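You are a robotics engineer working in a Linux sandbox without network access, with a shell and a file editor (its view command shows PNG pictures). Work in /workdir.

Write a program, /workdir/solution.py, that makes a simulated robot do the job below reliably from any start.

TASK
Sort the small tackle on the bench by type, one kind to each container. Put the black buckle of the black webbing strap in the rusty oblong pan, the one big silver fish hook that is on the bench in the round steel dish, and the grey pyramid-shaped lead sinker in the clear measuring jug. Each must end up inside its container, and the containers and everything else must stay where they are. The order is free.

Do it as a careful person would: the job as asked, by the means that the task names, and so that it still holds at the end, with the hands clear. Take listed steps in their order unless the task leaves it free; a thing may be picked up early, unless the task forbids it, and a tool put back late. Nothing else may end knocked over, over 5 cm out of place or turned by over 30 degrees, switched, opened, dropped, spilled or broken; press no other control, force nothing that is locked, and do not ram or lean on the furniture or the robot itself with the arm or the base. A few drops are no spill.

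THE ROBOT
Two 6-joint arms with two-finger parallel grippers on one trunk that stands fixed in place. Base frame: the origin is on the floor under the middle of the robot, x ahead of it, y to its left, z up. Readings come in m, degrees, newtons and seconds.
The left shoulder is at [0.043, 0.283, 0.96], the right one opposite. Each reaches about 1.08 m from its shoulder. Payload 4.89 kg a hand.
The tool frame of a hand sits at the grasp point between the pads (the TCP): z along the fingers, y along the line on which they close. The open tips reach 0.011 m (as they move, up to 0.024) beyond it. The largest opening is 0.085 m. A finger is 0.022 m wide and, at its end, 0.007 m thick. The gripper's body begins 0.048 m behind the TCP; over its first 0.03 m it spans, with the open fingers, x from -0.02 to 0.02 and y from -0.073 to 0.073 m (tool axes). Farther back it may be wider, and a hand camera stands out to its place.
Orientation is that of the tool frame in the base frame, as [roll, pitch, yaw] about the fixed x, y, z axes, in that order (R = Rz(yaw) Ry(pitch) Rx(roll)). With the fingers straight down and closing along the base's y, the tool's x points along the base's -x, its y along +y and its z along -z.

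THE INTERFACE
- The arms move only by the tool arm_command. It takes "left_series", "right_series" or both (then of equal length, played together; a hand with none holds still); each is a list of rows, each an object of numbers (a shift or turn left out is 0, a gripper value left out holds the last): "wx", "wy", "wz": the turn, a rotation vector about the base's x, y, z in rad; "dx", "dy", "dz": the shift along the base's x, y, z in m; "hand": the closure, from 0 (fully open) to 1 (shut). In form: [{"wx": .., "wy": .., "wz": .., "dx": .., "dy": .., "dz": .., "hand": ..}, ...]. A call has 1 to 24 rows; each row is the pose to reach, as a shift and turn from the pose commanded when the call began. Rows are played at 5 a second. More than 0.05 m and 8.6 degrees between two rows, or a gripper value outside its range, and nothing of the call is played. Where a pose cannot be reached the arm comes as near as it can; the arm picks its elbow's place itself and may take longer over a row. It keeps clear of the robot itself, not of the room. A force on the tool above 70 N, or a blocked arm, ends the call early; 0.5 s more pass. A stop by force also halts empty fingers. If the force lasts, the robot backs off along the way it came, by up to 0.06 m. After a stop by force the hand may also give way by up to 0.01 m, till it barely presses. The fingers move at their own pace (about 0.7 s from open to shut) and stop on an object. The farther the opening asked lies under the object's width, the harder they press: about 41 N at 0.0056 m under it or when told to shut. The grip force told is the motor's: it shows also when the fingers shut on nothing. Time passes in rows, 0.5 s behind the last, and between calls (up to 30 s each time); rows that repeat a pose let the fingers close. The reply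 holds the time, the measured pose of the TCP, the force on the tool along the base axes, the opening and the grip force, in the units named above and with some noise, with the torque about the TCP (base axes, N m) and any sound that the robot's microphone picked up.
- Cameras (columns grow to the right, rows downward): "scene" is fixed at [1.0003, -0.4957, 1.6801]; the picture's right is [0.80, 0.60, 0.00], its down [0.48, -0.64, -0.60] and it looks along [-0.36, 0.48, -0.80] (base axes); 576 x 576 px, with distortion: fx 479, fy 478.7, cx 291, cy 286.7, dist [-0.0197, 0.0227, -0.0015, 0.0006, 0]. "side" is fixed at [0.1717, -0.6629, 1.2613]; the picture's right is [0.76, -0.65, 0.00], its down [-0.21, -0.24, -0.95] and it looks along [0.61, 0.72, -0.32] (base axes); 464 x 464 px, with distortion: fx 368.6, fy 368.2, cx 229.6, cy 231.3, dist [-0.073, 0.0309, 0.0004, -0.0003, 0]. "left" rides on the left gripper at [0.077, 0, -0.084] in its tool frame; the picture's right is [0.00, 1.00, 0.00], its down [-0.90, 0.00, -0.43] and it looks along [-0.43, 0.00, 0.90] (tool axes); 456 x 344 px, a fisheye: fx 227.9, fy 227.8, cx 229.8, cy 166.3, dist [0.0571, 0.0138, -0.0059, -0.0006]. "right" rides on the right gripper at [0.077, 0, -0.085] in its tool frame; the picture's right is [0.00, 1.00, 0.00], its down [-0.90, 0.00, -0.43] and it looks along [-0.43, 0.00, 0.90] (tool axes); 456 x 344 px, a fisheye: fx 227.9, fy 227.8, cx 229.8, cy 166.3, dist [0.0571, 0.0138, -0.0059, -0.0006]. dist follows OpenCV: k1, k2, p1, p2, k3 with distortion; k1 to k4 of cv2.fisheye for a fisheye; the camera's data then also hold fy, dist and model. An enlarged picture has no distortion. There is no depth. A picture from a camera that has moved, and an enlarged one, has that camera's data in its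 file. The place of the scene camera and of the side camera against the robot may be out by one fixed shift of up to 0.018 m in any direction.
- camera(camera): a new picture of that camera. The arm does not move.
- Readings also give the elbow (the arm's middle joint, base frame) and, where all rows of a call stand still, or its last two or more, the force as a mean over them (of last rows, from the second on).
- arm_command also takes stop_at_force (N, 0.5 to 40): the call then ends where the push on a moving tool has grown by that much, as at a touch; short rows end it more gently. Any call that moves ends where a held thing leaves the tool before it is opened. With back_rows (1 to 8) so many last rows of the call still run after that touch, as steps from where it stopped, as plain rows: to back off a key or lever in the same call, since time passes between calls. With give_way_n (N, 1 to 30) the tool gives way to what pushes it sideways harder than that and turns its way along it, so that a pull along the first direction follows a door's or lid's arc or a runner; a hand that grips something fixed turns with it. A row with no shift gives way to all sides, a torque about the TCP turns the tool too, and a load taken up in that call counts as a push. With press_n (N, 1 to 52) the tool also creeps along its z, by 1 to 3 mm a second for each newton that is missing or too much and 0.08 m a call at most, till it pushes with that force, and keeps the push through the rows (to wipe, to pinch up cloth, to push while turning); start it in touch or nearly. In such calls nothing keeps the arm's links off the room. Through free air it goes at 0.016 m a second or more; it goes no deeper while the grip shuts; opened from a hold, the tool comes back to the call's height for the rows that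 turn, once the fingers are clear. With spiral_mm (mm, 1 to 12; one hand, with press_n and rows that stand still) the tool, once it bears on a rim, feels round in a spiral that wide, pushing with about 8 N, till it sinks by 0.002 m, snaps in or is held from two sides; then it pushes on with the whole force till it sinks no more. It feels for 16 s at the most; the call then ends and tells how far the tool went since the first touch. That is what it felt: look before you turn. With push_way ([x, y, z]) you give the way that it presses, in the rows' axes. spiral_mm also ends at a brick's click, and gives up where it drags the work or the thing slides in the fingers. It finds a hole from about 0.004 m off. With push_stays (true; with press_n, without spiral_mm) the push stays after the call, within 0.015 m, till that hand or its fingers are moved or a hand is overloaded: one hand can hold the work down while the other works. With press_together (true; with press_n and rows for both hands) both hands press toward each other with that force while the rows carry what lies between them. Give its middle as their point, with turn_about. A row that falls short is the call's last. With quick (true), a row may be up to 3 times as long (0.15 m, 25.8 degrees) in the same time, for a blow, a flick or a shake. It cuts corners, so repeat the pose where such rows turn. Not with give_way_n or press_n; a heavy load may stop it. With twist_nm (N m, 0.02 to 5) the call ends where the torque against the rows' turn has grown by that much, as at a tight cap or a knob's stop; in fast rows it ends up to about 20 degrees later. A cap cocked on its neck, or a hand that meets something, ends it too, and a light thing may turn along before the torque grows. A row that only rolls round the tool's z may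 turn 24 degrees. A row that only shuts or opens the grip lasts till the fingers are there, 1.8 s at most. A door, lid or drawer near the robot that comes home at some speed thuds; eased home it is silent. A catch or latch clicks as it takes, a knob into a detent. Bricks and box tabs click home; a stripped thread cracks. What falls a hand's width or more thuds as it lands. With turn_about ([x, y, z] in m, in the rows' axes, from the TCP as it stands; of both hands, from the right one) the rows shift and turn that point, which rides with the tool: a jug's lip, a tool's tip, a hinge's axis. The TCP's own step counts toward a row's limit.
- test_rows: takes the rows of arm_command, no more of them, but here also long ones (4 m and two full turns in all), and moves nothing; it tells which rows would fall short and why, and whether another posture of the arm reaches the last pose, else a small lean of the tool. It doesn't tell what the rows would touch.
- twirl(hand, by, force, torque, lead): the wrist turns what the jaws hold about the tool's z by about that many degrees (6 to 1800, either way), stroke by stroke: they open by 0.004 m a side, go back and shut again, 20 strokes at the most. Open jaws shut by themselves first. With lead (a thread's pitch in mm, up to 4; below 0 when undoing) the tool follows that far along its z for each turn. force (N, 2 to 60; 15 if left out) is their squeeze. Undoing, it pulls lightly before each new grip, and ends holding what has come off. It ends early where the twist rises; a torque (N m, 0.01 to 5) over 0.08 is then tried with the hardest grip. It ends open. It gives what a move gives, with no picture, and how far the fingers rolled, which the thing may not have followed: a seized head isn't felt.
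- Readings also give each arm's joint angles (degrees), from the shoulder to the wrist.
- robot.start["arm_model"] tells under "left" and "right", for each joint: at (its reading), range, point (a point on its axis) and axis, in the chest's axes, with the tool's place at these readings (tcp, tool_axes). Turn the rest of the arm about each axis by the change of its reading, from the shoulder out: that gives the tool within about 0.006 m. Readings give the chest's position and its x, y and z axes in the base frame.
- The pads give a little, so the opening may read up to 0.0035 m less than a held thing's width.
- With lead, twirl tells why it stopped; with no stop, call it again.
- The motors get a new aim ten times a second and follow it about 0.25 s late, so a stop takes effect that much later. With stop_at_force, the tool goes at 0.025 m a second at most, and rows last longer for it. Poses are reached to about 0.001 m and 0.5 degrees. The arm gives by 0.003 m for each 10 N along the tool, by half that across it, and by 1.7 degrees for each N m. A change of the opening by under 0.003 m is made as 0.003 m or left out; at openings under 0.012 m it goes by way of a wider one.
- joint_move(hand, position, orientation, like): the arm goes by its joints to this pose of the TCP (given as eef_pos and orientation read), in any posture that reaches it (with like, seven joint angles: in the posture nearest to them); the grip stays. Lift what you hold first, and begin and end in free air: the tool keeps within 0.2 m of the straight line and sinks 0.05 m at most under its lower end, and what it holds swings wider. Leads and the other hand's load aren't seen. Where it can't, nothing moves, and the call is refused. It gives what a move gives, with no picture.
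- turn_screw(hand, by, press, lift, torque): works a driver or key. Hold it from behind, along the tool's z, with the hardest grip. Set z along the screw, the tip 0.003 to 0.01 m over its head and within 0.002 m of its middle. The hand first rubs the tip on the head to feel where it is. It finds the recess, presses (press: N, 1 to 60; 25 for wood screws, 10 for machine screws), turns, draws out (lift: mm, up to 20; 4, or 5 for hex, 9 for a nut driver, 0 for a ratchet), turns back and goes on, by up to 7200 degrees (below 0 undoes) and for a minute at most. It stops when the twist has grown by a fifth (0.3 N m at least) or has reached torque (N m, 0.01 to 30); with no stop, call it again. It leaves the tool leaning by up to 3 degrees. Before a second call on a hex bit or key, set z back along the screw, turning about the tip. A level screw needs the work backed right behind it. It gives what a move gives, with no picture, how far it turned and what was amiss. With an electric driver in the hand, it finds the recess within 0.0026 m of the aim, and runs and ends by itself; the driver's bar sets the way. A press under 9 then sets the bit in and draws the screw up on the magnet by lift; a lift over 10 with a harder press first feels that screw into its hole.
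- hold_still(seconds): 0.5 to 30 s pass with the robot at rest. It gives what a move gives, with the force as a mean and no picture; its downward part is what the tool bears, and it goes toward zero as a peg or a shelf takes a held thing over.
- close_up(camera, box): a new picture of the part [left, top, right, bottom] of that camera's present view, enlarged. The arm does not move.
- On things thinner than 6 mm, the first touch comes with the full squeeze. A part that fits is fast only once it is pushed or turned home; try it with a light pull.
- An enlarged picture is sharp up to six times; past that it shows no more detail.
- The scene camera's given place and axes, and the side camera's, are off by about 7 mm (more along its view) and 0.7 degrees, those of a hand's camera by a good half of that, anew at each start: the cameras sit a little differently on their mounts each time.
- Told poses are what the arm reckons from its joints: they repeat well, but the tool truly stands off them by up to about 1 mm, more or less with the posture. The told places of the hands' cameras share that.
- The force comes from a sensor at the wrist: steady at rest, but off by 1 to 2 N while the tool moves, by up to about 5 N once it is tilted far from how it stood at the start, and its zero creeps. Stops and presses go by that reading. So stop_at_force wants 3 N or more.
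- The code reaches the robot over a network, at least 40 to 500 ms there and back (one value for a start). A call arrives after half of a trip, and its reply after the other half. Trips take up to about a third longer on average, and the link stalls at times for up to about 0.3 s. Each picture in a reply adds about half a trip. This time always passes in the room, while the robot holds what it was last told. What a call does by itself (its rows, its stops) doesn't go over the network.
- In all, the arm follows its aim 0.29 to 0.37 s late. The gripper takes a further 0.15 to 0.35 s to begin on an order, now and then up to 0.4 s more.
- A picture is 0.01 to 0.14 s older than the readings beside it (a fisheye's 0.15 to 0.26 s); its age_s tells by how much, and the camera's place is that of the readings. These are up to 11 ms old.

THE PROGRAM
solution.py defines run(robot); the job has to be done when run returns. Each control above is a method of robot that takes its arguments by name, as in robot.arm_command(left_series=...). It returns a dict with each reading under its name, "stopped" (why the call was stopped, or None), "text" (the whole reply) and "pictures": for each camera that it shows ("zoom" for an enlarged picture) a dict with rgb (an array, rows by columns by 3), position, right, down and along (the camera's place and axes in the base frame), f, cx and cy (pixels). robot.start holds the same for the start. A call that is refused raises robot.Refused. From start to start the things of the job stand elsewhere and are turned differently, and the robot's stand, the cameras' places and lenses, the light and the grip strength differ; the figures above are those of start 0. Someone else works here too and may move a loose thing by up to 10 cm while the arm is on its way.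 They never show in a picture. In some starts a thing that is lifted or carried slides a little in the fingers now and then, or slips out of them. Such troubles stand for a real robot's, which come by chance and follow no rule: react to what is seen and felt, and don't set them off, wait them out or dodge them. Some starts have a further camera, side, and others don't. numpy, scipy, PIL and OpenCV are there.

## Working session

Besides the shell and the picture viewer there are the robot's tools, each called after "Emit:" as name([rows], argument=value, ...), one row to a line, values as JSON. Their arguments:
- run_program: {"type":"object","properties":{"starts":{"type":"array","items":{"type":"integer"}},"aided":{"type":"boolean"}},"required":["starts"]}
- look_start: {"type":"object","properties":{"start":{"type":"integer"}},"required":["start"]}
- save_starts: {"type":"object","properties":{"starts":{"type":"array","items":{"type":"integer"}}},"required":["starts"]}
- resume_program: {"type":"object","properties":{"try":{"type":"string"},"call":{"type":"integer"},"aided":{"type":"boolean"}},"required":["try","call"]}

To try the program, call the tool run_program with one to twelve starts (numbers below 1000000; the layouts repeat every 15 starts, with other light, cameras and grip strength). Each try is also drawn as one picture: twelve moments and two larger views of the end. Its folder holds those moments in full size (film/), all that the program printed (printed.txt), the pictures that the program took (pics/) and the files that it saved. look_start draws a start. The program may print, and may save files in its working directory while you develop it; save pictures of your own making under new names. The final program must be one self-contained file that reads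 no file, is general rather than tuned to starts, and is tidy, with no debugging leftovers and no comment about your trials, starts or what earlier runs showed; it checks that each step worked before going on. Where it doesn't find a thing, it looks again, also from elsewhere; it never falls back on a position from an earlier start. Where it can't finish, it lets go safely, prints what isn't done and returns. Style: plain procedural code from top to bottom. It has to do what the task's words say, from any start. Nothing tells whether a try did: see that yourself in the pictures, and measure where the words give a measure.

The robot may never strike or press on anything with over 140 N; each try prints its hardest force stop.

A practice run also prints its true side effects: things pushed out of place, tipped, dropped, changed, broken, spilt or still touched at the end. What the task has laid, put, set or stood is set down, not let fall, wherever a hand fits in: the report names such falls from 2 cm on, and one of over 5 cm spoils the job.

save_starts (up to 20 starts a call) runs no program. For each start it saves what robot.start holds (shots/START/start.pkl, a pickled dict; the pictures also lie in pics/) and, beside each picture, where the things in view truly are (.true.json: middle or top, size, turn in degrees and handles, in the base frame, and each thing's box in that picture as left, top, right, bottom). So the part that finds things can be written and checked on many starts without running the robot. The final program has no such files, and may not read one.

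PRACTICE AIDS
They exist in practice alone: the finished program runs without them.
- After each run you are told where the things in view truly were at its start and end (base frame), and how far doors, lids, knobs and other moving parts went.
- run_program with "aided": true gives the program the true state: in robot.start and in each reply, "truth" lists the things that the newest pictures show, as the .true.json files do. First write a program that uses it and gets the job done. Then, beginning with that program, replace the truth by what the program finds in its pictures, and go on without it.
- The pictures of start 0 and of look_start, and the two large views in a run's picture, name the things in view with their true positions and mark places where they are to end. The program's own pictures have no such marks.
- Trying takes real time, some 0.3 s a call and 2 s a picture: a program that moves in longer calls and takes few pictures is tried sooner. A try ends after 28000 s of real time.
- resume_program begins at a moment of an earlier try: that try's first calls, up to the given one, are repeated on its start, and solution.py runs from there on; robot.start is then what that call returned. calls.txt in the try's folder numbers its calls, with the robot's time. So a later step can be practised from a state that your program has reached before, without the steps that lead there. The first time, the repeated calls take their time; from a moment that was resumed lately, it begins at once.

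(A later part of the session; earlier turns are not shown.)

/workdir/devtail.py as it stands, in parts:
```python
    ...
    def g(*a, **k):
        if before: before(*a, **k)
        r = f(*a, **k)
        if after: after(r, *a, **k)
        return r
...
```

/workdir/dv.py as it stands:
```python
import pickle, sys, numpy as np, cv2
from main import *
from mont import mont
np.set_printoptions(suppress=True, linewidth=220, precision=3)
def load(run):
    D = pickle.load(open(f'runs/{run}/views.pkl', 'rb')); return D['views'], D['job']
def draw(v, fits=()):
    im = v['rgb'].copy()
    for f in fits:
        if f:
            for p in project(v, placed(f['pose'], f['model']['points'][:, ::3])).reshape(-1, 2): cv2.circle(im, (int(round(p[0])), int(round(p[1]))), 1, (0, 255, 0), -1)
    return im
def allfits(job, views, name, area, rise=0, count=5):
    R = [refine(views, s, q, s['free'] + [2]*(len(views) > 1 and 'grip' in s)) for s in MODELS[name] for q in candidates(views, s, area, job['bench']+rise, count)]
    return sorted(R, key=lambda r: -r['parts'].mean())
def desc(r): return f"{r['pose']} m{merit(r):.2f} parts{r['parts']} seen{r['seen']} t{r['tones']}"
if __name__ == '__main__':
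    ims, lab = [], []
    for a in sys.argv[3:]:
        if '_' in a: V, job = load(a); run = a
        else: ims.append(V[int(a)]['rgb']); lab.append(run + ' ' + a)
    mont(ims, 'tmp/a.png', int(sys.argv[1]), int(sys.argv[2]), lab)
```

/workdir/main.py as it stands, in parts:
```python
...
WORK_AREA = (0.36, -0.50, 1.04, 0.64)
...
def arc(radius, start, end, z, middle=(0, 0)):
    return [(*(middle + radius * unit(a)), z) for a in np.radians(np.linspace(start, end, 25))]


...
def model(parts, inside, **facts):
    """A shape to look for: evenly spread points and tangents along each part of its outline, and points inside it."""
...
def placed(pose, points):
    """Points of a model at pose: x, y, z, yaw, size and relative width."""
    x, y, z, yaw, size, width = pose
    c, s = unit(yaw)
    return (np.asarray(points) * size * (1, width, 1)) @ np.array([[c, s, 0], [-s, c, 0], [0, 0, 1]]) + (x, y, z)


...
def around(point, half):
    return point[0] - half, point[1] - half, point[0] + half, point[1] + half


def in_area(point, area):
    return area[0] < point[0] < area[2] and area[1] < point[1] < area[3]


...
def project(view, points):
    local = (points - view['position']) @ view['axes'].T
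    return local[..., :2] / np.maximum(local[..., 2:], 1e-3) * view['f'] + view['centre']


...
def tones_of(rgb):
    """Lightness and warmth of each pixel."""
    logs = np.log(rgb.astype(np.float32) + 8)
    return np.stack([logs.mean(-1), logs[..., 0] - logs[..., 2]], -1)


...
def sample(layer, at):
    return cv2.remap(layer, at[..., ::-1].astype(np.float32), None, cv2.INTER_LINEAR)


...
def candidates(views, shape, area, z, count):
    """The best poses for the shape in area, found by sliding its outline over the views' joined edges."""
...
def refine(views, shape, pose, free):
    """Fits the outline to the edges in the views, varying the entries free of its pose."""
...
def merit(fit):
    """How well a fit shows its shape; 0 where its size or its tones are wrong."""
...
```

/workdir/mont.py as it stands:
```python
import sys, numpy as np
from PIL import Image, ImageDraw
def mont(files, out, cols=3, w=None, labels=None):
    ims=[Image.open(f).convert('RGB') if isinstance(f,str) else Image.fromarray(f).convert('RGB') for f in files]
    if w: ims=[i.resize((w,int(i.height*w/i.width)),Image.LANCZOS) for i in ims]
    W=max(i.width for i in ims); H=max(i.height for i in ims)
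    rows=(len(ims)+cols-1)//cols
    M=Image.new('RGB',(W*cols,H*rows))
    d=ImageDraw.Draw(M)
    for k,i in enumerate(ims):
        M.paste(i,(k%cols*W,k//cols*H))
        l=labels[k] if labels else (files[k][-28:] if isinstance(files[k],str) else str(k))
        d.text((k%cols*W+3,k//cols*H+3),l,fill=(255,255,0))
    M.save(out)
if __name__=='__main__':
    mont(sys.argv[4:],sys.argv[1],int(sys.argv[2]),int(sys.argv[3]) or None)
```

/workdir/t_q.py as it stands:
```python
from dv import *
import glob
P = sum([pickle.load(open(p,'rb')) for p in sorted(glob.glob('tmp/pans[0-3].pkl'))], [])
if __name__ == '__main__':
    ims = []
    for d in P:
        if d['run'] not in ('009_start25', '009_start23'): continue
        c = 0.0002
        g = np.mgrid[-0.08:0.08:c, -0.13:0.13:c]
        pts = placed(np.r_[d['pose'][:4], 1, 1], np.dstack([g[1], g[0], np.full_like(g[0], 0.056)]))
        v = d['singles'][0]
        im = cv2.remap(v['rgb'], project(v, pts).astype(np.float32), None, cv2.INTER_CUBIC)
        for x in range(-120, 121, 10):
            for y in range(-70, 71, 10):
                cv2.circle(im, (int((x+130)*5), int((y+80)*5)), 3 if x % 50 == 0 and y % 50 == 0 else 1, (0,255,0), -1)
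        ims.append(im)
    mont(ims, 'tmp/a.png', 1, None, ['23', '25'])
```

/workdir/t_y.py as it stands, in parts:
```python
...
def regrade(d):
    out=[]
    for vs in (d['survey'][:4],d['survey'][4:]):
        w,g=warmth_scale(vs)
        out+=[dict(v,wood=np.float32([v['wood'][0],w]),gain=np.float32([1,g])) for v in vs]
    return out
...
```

Emit:
run_program(starts=[24,36,41,43,45,47], aided=true)

```text
start 24: the program ran to its end; ended at 378 s after 156 calls; force stops 0; side effects: none; picture: runs/020_start24/film.png
truly, at the start (base frame, m): strap buckle middle [0.643, 0.007, 0.812], turned -111.0 degrees; rusty loaf pan middle [0.511, -0.173, 0.835], turned 96.0 degrees; big fishing hook middle [0.531, 0.362, 0.81], turned 64.0 degrees; steel parts dish middle [0.755, 0.289, 0.828], turned 156.0 degrees; small lead pyramid sinker middle [0.465, 0.272, 0.817], turned 104.0 degrees; measuring jug middle [0.713, -0.209, 0.88], turned 175.0 degrees; drive head switch middle [0.783, 0.428, 0.898], turned to -0.0 degrees (shut 0.0, open 48.0); speed dial middle [0.79, 0.496, 0.889], turned to 0.0 degrees (shut 0.0, open 240.0); take-up switch middle [0.78, 0.563, 0.898], turned to -0.0 degrees (shut 0.0, open 48.0); counter zero key middle [0.851, 0.424, 0.879], slid to -0.0 (shut 0.0, open 0.002); black webbing strap middle [0.64, -0.026, 0.811], its own corners [[0.671, 0.054, 0.808], [0.654, 0.06, 0.808], [0.63, -0.005, 0.809], [0.615, -0.016, 0.809]], 87% lying open
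truly, at the end (base frame, m): strap buckle middle [0.631, 0.011, 0.812], turned -102.0 degrees; rusty loaf pan middle [0.511, -0.173, 0.835], turned 96.0 degrees; big fishing hook middle [0.531, 0.362, 0.81], turned 64.0 degrees; steel parts dish middle [0.755, 0.289, 0.828], turned 156.0 degrees; small lead pyramid sinker middle [0.809, -0.179, 0.816], turned 61.0 degrees; measuring jug middle [0.775, -0.19, 0.88], turned -177.0 degrees
truly, parts that move: drive head switch turns from 0 (shut) to 48 (open) degrees: -0 at the start, -0 to -0 on the way, -0 at the end; speed dial turns from 0 (shut) to 240 (open) degrees: 0 at the start, 0 to 0 on the way, 0 at the end; take-up switch turns from 0 (shut) to 48 (open) degrees: -0 at the start, -0 to -0 on the way, -0 at the end; counter zero key slides from 0 (shut) to 2 (open) mm: -0 at the start, -0 to -0 on the way, -0 at the end; tool drawer slides from 0 (shut) to 320 (open) mm: 0 at the start, 0 to 0 on the way, 0 at the end; power switch turns from 0 (shut) to 48 (open) degrees: -0 at the start, -0 to -0 on the way, -0 at the end; degreaser bottle trigger turns from 0 (shut) to 20 (open) degrees: -0 at the start, -0 to -0 on the way, -0 at the end; kitchen scale tare button slides from 0 (shut) to 2 (open) mm: -0 at the start, -0 to -0 on the way, -0 at the end
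The sinker lies in the jug.
DROP-s no-s DROP-s*3 no-s cpu 64

start 36: the program ran to its end; ended at 534 s after 228 calls; force stops 0; side effects: none; picture: runs/020_start36/film.png
truly, at the start (base frame, m): strap buckle middle [0.483, 0.208, 0.808], turned -67.0 degrees; rusty loaf pan middle [0.523, -0.153, 0.832], turned 74.0 degrees; big fishing hook middle [0.468, 0.034, 0.805], turned -175.0 degrees; steel parts dish middle [0.862, 0.244, 0.825], turned -8.0 degrees; small lead pyramid sinker middle [0.47, 0.281, 0.812], turned -139.0 degrees; measuring jug middle [0.745, -0.256, 0.875], turned 156.0 degrees; black webbing strap middle [0.504, 0.183, 0.806], its own corners [[0.47, 0.261, 0.803], [0.454, 0.254, 0.803], [0.482, 0.19, 0.804], [0.479, 0.173, 0.804]], 88% lying open
truly, at the end (base frame, m): strap buckle middle [0.483, 0.208, 0.808], turned -67.0 degrees; rusty loaf pan middle [0.523, -0.152, 0.832], turned 74.0 degrees; big fishing hook middle [0.468, 0.034, 0.805], turned -175.0 degrees; steel parts dish middle [0.862, 0.244, 0.825], turned -8.0 degrees; small lead pyramid sinker middle [0.596, -0.104, 0.825], turned 177.0 degrees; measuring jug middle [0.745, -0.256, 0.875], turned 156.0 degrees
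truly, parts that move: drive head switch turns from 0 (shut) to 48 (open) degrees: -0 at the start, -0 to -0 on the way, -0 at the end; speed dial turns from 0 (shut) to 240 (open) degrees: 0 at the start, 0 to 0 on the way, 0 at the end; counter zero key slides from 0 (shut) to 2 (open) mm: -0 at the start, -0 to -0 on the way, -0 at the end; take-up switch turns from 0 (shut) to 48 (open) degrees: -0 at the start, -0 to -0 on the way, -0 at the end; tool drawer slides from 0 (shut) to 320 (open) mm: 0 at the start, 0 to 0 on the way, 0 at the end; power switch turns from 0 (shut) to 48 (open) degrees: -0 at the start, -0 to -0 on the way, -0 at the end; kitchen scale tare button slides from 0 (shut) to 2 (open) mm: -0 at the start, -0 to -0 on the way, -0 at the end; degreaser bottle trigger turns from 0 (shut) to 20 (open) degrees: -0 at the start, -0 to -0 on the way, -0 at the end
Not done: the sinker is not found.
DROP-s no-s DROP-s*2 no-s*24 cpu 121

start 41: the program ran to its end; ended at 285 s after 148 calls; force stops 0; side effects: none; picture: runs/020_start41/film.png
truly, at the start (base frame, m): strap buckle middle [0.609, 0.125, 0.795], turned 166.0 degrees; rusty loaf pan middle [0.589, -0.157, 0.819], turned -84.0 degrees; big fishing hook middle [0.645, 0.262, 0.792], turned 162.0 degrees; steel parts dish middle [0.934, 0.179, 0.81], turned -6.0 degrees; small lead pyramid sinker middle [0.525, 0.08, 0.8], turned -62.0 degrees; measuring jug middle [0.774, -0.321, 0.863], turned 151.0 degrees; black webbing strap middle [0.578, 0.124, 0.793], its own corners [[0.659, 0.104, 0.791], [0.663, 0.122, 0.791], [0.599, 0.132, 0.798], [0.588, 0.147, 0.796]], 87% lying open
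truly, at the end (base frame, m): strap buckle middle [0.609, 0.125, 0.795], turned 166.0 degrees; rusty loaf pan middle [0.589, -0.157, 0.819], turned -84.0 degrees; big fishing hook middle [0.645, 0.262, 0.792], turned 162.0 degrees; steel parts dish middle [0.934, 0.179, 0.81], turned -6.0 degrees; small lead pyramid sinker middle [0.786, -0.317, 0.801], turned 116.0 degrees; measuring jug middle [0.769, -0.326, 0.863], turned 150.0 degrees
truly, parts that move: drive head switch turns from 0 (shut) to 48 (open) degrees: -0 at the start, -0 to -0 on the way, -0 at the end; speed dial turns from 0 (shut) to 240 (open) degrees: 0 at the start, 0 to 0 on the way, 0 at the end; counter zero key slides from 0 (shut) to 2 (open) mm: -0 at the start, -0 to -0 on the way, -0 at the end; take-up switch turns from 0 (shut) to 48 (open) degrees: -0 at the start, -0 to -0 on the way, -0 at the end; tool drawer slides from 0 (shut) to 320 (open) mm: 0 at the start, 0 to 0 on the way, 0 at the end; power switch turns from 0 (shut) to 48 (open) degrees: -0 at the start, -0 to -0 on the way, -0 at the end; degreaser bottle trigger turns from 0 (shut) to 20 (open) degrees: -0 at the start, -0 to -0 on the way, -0 at the end; tackle drawer slides from 0 (shut) to 320 (open) mm: 0 at the start, 0 to 0 on the way, 0 at the end
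The sinker lies in the jug.
DROP-s*4 cpu 62

start 43: the program ran to its end; ended at 540 s after 249 calls; force stops 0; side effects: none; picture: runs/020_start43/film.png
truly, at the start (base frame, m): strap buckle middle [0.6, 0.089, 0.808], turned -25.0 degrees; rusty loaf pan middle [0.623, -0.188, 0.831], turned 57.0 degrees; big fishing hook middle [0.457, 0.27, 0.805], turned 104.0 degrees; steel parts dish middle [0.714, 0.314, 0.825], turned 26.0 degrees; small lead pyramid sinker middle [0.477, 0.122, 0.812], turned -86.0 degrees; measuring jug middle [0.857, -0.271, 0.875], turned -178.0 degrees
truly, at the end (base frame, m): strap buckle middle [0.6, 0.087, 0.808], turned -25.0 degrees; rusty loaf pan middle [0.605, -0.202, 0.831], turned 56.0 degrees; big fishing hook middle [0.457, 0.27, 0.805], turned 104.0 degrees; steel parts dish middle [0.714, 0.314, 0.825], turned 26.0 degrees; small lead pyramid sinker middle [0.685, -0.215, 0.825], turned -15.0 degrees; measuring jug middle [0.857, -0.271, 0.875], turned -178.0 degrees
truly, parts that move: drive head switch turns from 0 (shut) to 48 (open) degrees: -0 at the start, -0 to -0 on the way, -0 at the end; speed dial turns from 0 (shut) to 240 (open) degrees: 0 at the start, 0 to 0 on the way, 0 at the end; counter zero key slides from 0 (shut) to 2 (open) mm: -0 at the start, -0 to -0 on the way, -0 at the end; take-up switch turns from 0 (shut) to 48 (open) degrees: -0 at the start, -0 to -0 on the way, -0 at the end; tool drawer slides from 0 (shut) to 320 (open) mm: 0 at the start, 0 to 0 on the way, 0 at the end; power switch turns from 0 (shut) to 48 (open) degrees: -0 at the start, -0 to -0 on the way, -0 at the end; degreaser bottle trigger turns from 0 (shut) to 20 (open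) degrees: -0 at the start, -0 to -0 on the way, -0 at the end; kitchen scale tare button slides from 0 (shut) to 2 (open) mm: -0 at the start, -0 to -0 on the way, -0 at the end
Not done: the sinker is not found.
DROP-s*3 no-s*24 cpu 121

start 45: the program ran to its end; ended at 1081 s after 561 calls; force stops 0; side effects: none; picture: runs/020_start45/film.png
truly, at the start (base frame, m): strap buckle middle [0.652, 0.255, 0.801], turned -46.0 degrees; rusty loaf pan middle [0.655, -0.231, 0.826], turned -175.0 degrees; big fishing hook middle [0.713, 0.153, 0.798], turned -143.0 degrees; steel parts dish middle [0.888, 0.227, 0.819], turned 180.0 degrees; small lead pyramid sinker middle [0.569, 0.031, 0.806], turned 6.0 degrees; measuring jug middle [0.889, -0.248, 0.869], turned -11.0 degrees
truly, at the end (base frame, m): strap buckle middle [0.652, 0.255, 0.801], turned -46.0 degrees; rusty loaf pan middle [0.654, -0.238, 0.826], turned 175.0 degrees; big fishing hook middle [0.713, 0.153, 0.798], turned -143.0 degrees; steel parts dish middle [0.888, 0.227, 0.819], turned 180.0 degrees; small lead pyramid sinker middle [0.698, -0.02, 0.82], turned 90.0 degrees; measuring jug middle [0.903, -0.244, 0.869], turned -18.0 degrees
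truly, parts that move: drive head switch turns from 0 (shut) to 48 (open) degrees: -0 at the start, -0 to -0 on the way, -0 at the end; speed dial turns from 0 (shut) to 240 (open) degrees: 0 at the start, 0 to 0 on the way, 0 at the end; counter zero key slides from 0 (shut) to 2 (open) mm: -0 at the start, -0 to -0 on the way, -0 at the end; tool drawer slides from 0 (shut) to 320 (open) mm: 0 at the start, 0 to 0 on the way, 0 at the end; take-up switch turns from 0 (shut) to 48 (open) degrees: -0 at the start, -0 to -0 on the way, -0 at the end; power switch turns from 0 (shut) to 48 (open) degrees: -0 at the start, -0 to -0 on the way, -0 at the end; kitchen scale tare button slides from 0 (shut) to 2 (open) mm: -0 at the start, -0 to -0 on the way, -0 at the end; degreaser bottle trigger turns from 0 (shut) to 20 (open) degrees: -0 at the start, -0 to -0 on the way, -0 at the end
Not done: the sinker is not found.
DROP-s no-s*3 miss no-s*2 miss DROP-s no-s*5 lump miss no-s*5 lump SLIP DROP-s no-s*5 lump*2 no-s*18 lump no-s*5 lump miss no-s*5 lump*2 miss no-s*12 lump no-s*5 lump DROP-s no-s*5 lump*2 no-s*6 cpu 196

start 47: the program ran to its end; ended at 1046 s after 507 calls; force stops 0; side effects: none; picture: runs/020_start47/film.png
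truly, at the start (base frame, m): strap buckle middle [0.603, 0.046, 0.799], turned -85.0 degrees; rusty loaf pan middle [0.608, -0.194, 0.824], turned 172.0 degrees; big fishing hook middle [0.559, 0.488, 0.796], turned 104.0 degrees; steel parts dish middle [0.922, 0.225, 0.814], turned 84.0 degrees; small lead pyramid sinker middle [0.722, 0.297, 0.803], turned 120.0 degrees; measuring jug middle [0.808, -0.294, 0.867], turned -91.0 degrees; black webbing strap middle [0.615, 0.015, 0.798], its own corners [[0.607, 0.1, 0.795], [0.589, 0.098, 0.795], [0.596, 0.029, 0.796], [0.588, 0.013, 0.796]], 88% lying open
truly, at the end (base frame, m): strap buckle middle [0.603, 0.046, 0.799], turned -85.0 degrees; rusty loaf pan middle [0.589, -0.221, 0.824], turned -164.0 degrees; big fishing hook middle [0.559, 0.488, 0.796], turned 104.0 degrees; steel parts dish middle [0.922, 0.225, 0.814], turned 84.0 degrees; small lead pyramid sinker middle [0.698, -0.212, 0.801], turned -79.0 degrees; measuring jug middle [0.808, -0.294, 0.867], turned -91.0 degrees
truly, parts that move: drive head switch turns from 0 (shut) to 48 (open) degrees: -0 at the start, -0 to -0 on the way, -0 at the end; speed dial turns from 0 (shut) to 240 (open) degrees: 0 at the start, 0 to 0 on the way, 0 at the end; counter zero key slides from 0 (shut) to 2 (open) mm: -0 at the start, -0 to -0 on the way, -0 at the end; take-up switch turns from 0 (shut) to 48 (open) degrees: -0 at the start, -0 to -0 on the way, -0 at the end; tool drawer slides from 0 (shut) to 320 (open) mm: 0 at the start, 0 to 0 on the way, 0 at the end; power switch turns from 0 (shut) to 48 (open) degrees: -0 at the start, -0 to -0 on the way, -0 at the end; kitchen scale tare button slides from 0 (shut) to 2 (open) mm: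 -0 at the start, -0 to -0 on the way, -0 at the end; degreaser bottle trigger turns from 0 (shut) to 20 (open) degrees: -0 at the start, -0 to -0 on the way, -0 at the end
Not done: the sinker is not found.
DROP-s no-s*6 lump no-s*2 miss no-s*3 miss no-s*3 miss no-s*3 miss no-s*5 lump*2 miss no-s*5 lump*2 miss no-s*5 lump*2 miss no-s miss*8 DROP-s no-s*12 cpu 147
```

```bash
cd /workdir && for r in 36 43 45 47; do python story.py 020_start$r sinker | cut -c1-1300 | tail -n +2; done
```

```text
 <T 627,82,10 t4> x18 19:637,71m.78 20:637,70m.77 G180/0/134w019 touch22 GOT DROP@636,72,25
 <T 722,-130,5 t162> 22:702,-120m.61 23:708,-122m.66 G180/-32/-31w019 touch24 GOT DROP@671,-123,32
 <T 596,-104,23 t101> x25..x44 END
 x53..x72 END

 <T 728,-89,5 t89> 18:713,-91m.74 19:713,-91m.67 G180/0/179w019 G180/0/-133w048 touch12 GOT touch27 setdown
 <T 595,219,5 t89> 21:579,220m.74 22:579,219m.75 G180/0/170w019 touch21 GOT DROP@582,219,24
 <T 634,110,5 t89> 24:620,105m.71 25:620,105m.73 G-180/0/-168w019 touch23 GOT DROP@623,106,30
 <T 685,-215,21 t101> x27..x46 END
 x55..x74 END

 <T 811,-86,4 t162> x18 x19 20:816,-102m.54 x21 miss; x23 24:816,-102m.62 x25 G180/-17/90w02 G-180/17/-169w048 touch19 miss; <T 838,-74,6 t89> 27:828,-88m.78 28:828,-88m.78 G180/-32/43w02 touch24 GOT DROP@787,-109,36
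 <T 763,-200,6 t89> x30..x34 L31:764,-190 miss; x40..x44 L41:766,-196 G-180/-32/-110w02 G-180/0/-162w048 touch25 GOT SLIP@795,-186,44
 <T 791,-191,6 t89> 50:788,-174m.75 51:788,-174m.75 G-180/-17/-93w02 G-180/17/-178w048 touch16 GOT touch28 setdown
 <T 692,-23,6 t89> 53:690,-6m.77 54:689,-6m.76 G180/0/106w02 touch22 GOT DROP@690,-9,24
 <T 761,-69,23 t101> x56..x60 L57:760,-66 L61:762,-66 G180/0/178w02 touch22 GOT touch25 setdown
 <T 699,-21,23 t101> x66..x85 END
 x94..x99 L99:530,204 x107..x111 L108:526,-72 miss; x117..x121 L118:552,-276 L122:552,-276 G-180/32/-178w02 G-180/32/-156w048 touch19 miss; x127..x146 L146:534,202 x154..x158 L155:700,-20 G180/0/121w02 touch22 GOT DROP@700,-21,24
 <T 777,-117,23 t101> x164..x168 L165:778,-114 L169:778,-114 G-180/0/-167w02 touch21 GOT touch25 setdown
 <T 698,-20,23 t101> x174..x179 END

 <T 654,200,7 t4> 18:638,199m.76 19:638,200m.72 G-180/0/-179w019 touch20 GOT DROP@640,200,22
 <T 576,-130,7 t4> x21..x26 L26:560,-128 x34 x35 36:560,-126m.78 37:560,-126m.74 G180/0/168w02 G-180/-32/-96w048 touch18 miss; <T 583,-155,5 t89> x39 x40 41:568,-149m.73 x42 G180/0/152w02 G-180/17/-98w048 touch71 miss; x44 x45 46:568,-149m.75 x47 G180/0/153w02 touch52 miss; x49 x50 51:568,-148m.75 x52 G180/0/175w019 G180/-32/102w048 touch19 miss; <T 579,-134,5 t89> x54..x58 L55:672,-142 L59:672,-144 G-180/-32/-94w02 G-180/-32/-104w048 touch64 miss; x64..x68 L65:674,-144 L69:674,-144 G-180/-32/-96w02 touch73 miss; x74..x78 L75:668,-144 L79:670,-144 G180/0/177w02 G-180/-32/-103w048 touch18 miss; x84 85:563,-136m.77 86:563,-135m.77 G180/0/177w02 G-180/17/-97w048 touch74 miss; 88:563,-136m.75 89:563,-135m.78 G-180/0/-163w02 touch72 miss; 91:564,-136m.76 92:564,-135m.77 G180/0/157w02 G-180/17/-97w048 touch74 miss; 94:563,-136m.77 95:564,-135m.77 G180/0/157w02 G-180/17/-97w048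 touch74 miss; 97:563,-136m.77 98:564,-135m.78 G-180/0/157w02 touch38 miss; END
 100:563,-136m.76 101:563,-135m.77 G180/0/177w02 G-180/17/-97w048 touch74 miss; 103:563,-136m.76 104:563,-135m.77 G180/0/157w02 G-180/17/-97w048 touch74 miss; 106:563,-136m.76 107:564,-135m.77 G-180/0/-163w02 touch72 miss; 109:563,-136m.76 110:563,-135m.77 G180/0/157w02 G180/0/103w048 touch11 GOT touch20 setdown
 <T 639,201,5 t89> 112:637,185m.76 113:637,185m.76 G-180/0/-107w019 touch20 GOT DROP@638,188,23
 <T 698,-212,5 t89> x115..x134 END
```

```bash
cd /workdir && cat > t_z.py <<'E'
from dv import *
import re
U=[]
for run in ('019_start24','019_start43','020_start36','020_start43','020_start45'):
    V,job=load(run); seen=set()
    for l in open(f'runs/{run}/log.txt'):
        m=re.match(r'FIND sinker \[(\d+)\] \[([^\]]*)\]',l)
        if not m: continue
        v=V[int(m.group(1))]; area=tuple(map(float,m.group(2).split()))
        t=[t for t in v['truth'] or [] if 'sinker' in t['name'] and t['tilt']==101]
        key=tuple(np.round(v['position']/0.02))
        if t and in_area(t[0]['centre'],area) and key not in seen:
            seen.add(key); c=project(v,np.array(t[0]['centre']))
            if (c>20).all() and (c<435).all(): U.append(dict(run=run,v=v,area=area,t=np.array(t[0]['centre']),bench=job['bench']))
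pickle.dump(U,open('tmp/U.pkl','wb')); print(len(U))
ims=[];lab=[]
def crop(v,p,r):
    c=project(v,p); h=int(v['f']*r/(v['position'][2]-p[2])); return cv2.getRectSubPix(v['rgb'],(2*h,2*h),tuple(map(float,c)))
for u in U[:27]: ims.append(crop(u['v'],u['t'],0.035)); lab.append(u['run'][1:3]+'.'+u['run'][-2:]+' '+str(u['v']['id']))
for i,p in ((99,(.53,.204)),(108,(.526,-.072)),(122,(.552,-.276))): ims.append(crop(V[i],np.r_[p,job['bench']],0.08)); lab.append('L%d'%i)
V,job=load('020_start47'); ims.append(crop(V[59],np.r_[.672,-.144,job['bench']],0.08)); lab.append('L59')
mont(ims,'tmp/a.png',8,190,lab)
E
python t_z.py
```

```text
25
```

View /workdir/tmp/a.png

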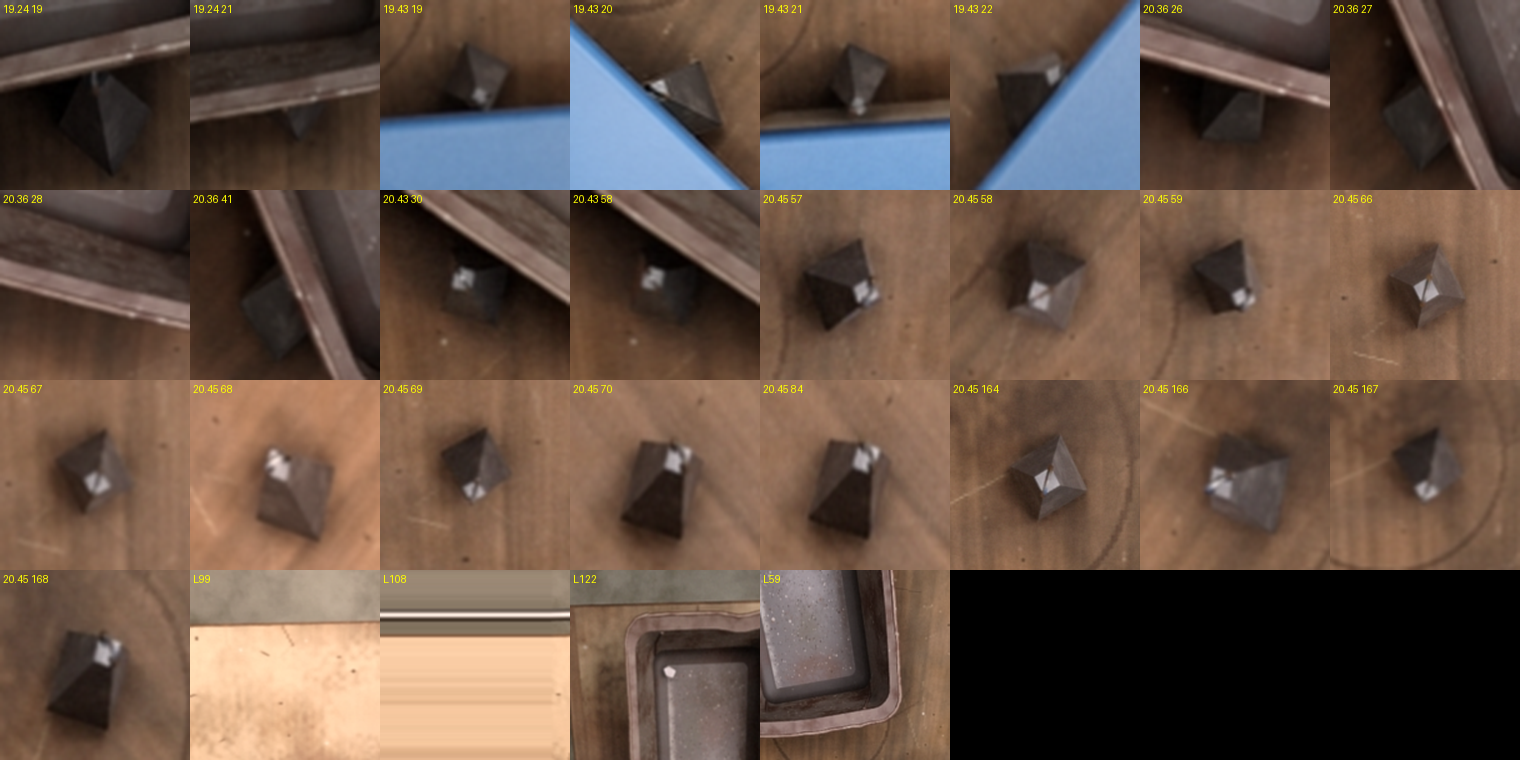

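```bash
cd /workdir && cat > t_z.py <<'E'
from t_y import *
from multiprocessing import Pool
def mk():
    sq = np.array([(1, 1, 1), (-1, 1, 1), (-1, -1, 1), (1, -1, 1), (1, 1, 1)])
    base, top = sq*(10.3,10.3,0.5), sq*(2.8,2.8,39)
    parts=[base[:3], base[2:]]+[[base[i],top[i],top[i+1],top[i+2],base[i+2]] for i in (0,1)]
    return model(parts, arc(7,0,360,18), level=0.0, cell=0.0006, turns=range(0,90,10), sizes=(1.03,), free=[0,1,3], least=.5, tones=((-9,-0.7),(0.1,0.1)))
S=mk(); U=pickle.load(open('tmp/U.pkl','rb'))
def best(views, area, z, n=8): return sorted([refine(views,S,q,S['free']) for q in candidates(views,S,area,z,n)], key=lambda r:-merit(r))
def tip(r,v):
    t=tones_of(v['rgb'])[...,0]; px=project(v,placed(r['pose'],np.array([(x,y,39) for x in (-1.8,1.8) for y in (-1.8,1.8)])/1000))
    return np.mean(sample(t,px[None,:,::-1]))-v['wood'][0]-r['tones'][0]
def pos(u):
    R=best([u['v']],u['area'],u['bench']); g=[r for r in R if np.linalg.norm(r['pose'][:2]-u['t'][:2])<0.006]; b=[r for r in R if np.linalg.norm(r['pose'][:2]-u['t'][:2])>0.012]
    return f"{u['v']['id']}: "+(f"{merit(g[0]):.2f} {g[0]['parts'].round(1)} tip{tip(g[0],u['v']):.1f}" if g else '-')+f" /{merit(b[0]):.2f}"
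def neg(d):
    views=regrade(d)
    singles=[(best([v],around(v['position'],0.14),d['bench']+z)[0],v) for v in views for z in (0,0.06)]
    r,v=max(singles,key=lambda x:merit(x[0])); return f"{merit(best(views,WORK_AREA,d['bench'],16)[0]):.2f} {merit(r):.2f} {r['pose'][:2].round(2)} tip{tip(r,v):.1f}"
if __name__=='__main__':
    cv2.setNumThreads(0)
    with Pool(2) as p: print(' | '.join(p.map(pos,U))); print(' | '.join(p.map(neg,P)))
E
python t_z.py
```

```text
19: 0.47 [0.4 0.7 0.6 0.5] tip0.3 /0.17 | 21: - /0.30 | 19: 0.40 [0.4 0.4 0.5 0.5] tip0.4 /0.17 | 20: 0.11 [0.5 0.  0.6 0.4] tip0.1 /0.23 | 21: 0.27 [0.5 0.2 0.4 0.4] tip0.5 /0.24 | 22: 0.18 [0.5 0.1 0.6 0.3] tip-0.1 /0.16 | 26: - /0.20 | 27: 0.25 [0.5 0.2 0.6 0.3] tip0.3 /0.22 | 28: - /0.27 | 41: 0.20 [0.5 0.2 0.6 0.2] tip0.3 /0.21 | 30: 0.23 [0.3 0.4 0.2 0.3] tip0.7 /0.02 | 58: 0.28 [0.5 0.3 0.3 0.3] tip0.8 /0.10 | 57: 0.13 [0.6 0.6 0.  0.7] tip0.6 /0.10 | 58: 0.33 [0.6 0.4 0.3 0.5] tip0.5 /0.13 | 59: 0.37 [0.7 0.3 0.4 0.7] tip0.7 /0.00 | 66: 0.37 [0.7 0.4 0.3 0.5] tip0.4 /0.10 | 67: 0.30 [0.7 0.5 0.2 0.5] tip0.4 /0.12 | 68: 0.20 [0.6 0.6 0.1 0.6] tip0.4 /0.07 | 69: 0.47 [0.7 0.4 0.5 0.6] tip0.5 /0.21 | 70: 0.48 [0.5 0.5 0.5 0.6] tip0.5 /0.10 | 84: 0.48 [0.5 0.5 0.5 0.7] tip0.5 /0.06 | 164: 0.39 [0.7 0.5 0.3 0.5] tip0.5 /0.13 | 166: 0.46 [0.7 0.4 0.5 0.5] tip0.5 /0.04 | 167: 0.55 [0.7 0.5 0.6 0.6] tip0.5 /0.19 | 168: 0.48 [0.5 0.6 0.5 0.7] tip0.6 /0.20
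0.30 0.35 [ 0.43 -0.34] tip-0.1 | 0.13 0.24 [0.51 0.09] tip-0.0 | 0.24 0.30 [ 0.5  -0.35] tip-0.1 | 0.29 0.31 [ 0.57 -0.25] tip-0.4 | 0.29 0.35 [0.47 0.1 ] tip-0.1 | 0.23 0.31 [0.61 0.12] tip0.1 | 0.22 0.25 [0.57 0.11] tip-0.2 | 0.13 0.37 [0.51 0.1 ] tip0.0 | 0.25 0.31 [0.58 0.11] tip-0.1 | 0.14 0.37 [0.51 0.11] tip-0.4 | 0.18 0.32 [ 0.75 -0.19] tip-0.2 | 0.13 0.26 [ 0.64 -0.08] tip-0.2 | 0.24 0.32 [ 0.61 -0.02] tip-0.1 | 0.15 0.29 [0.45 0.59] tip-0.0 | 0.15 0.46 [ 0.67 -0.01] tip-4.2 | 0.25 0.29 [0.62 0.52] tip0.0
```

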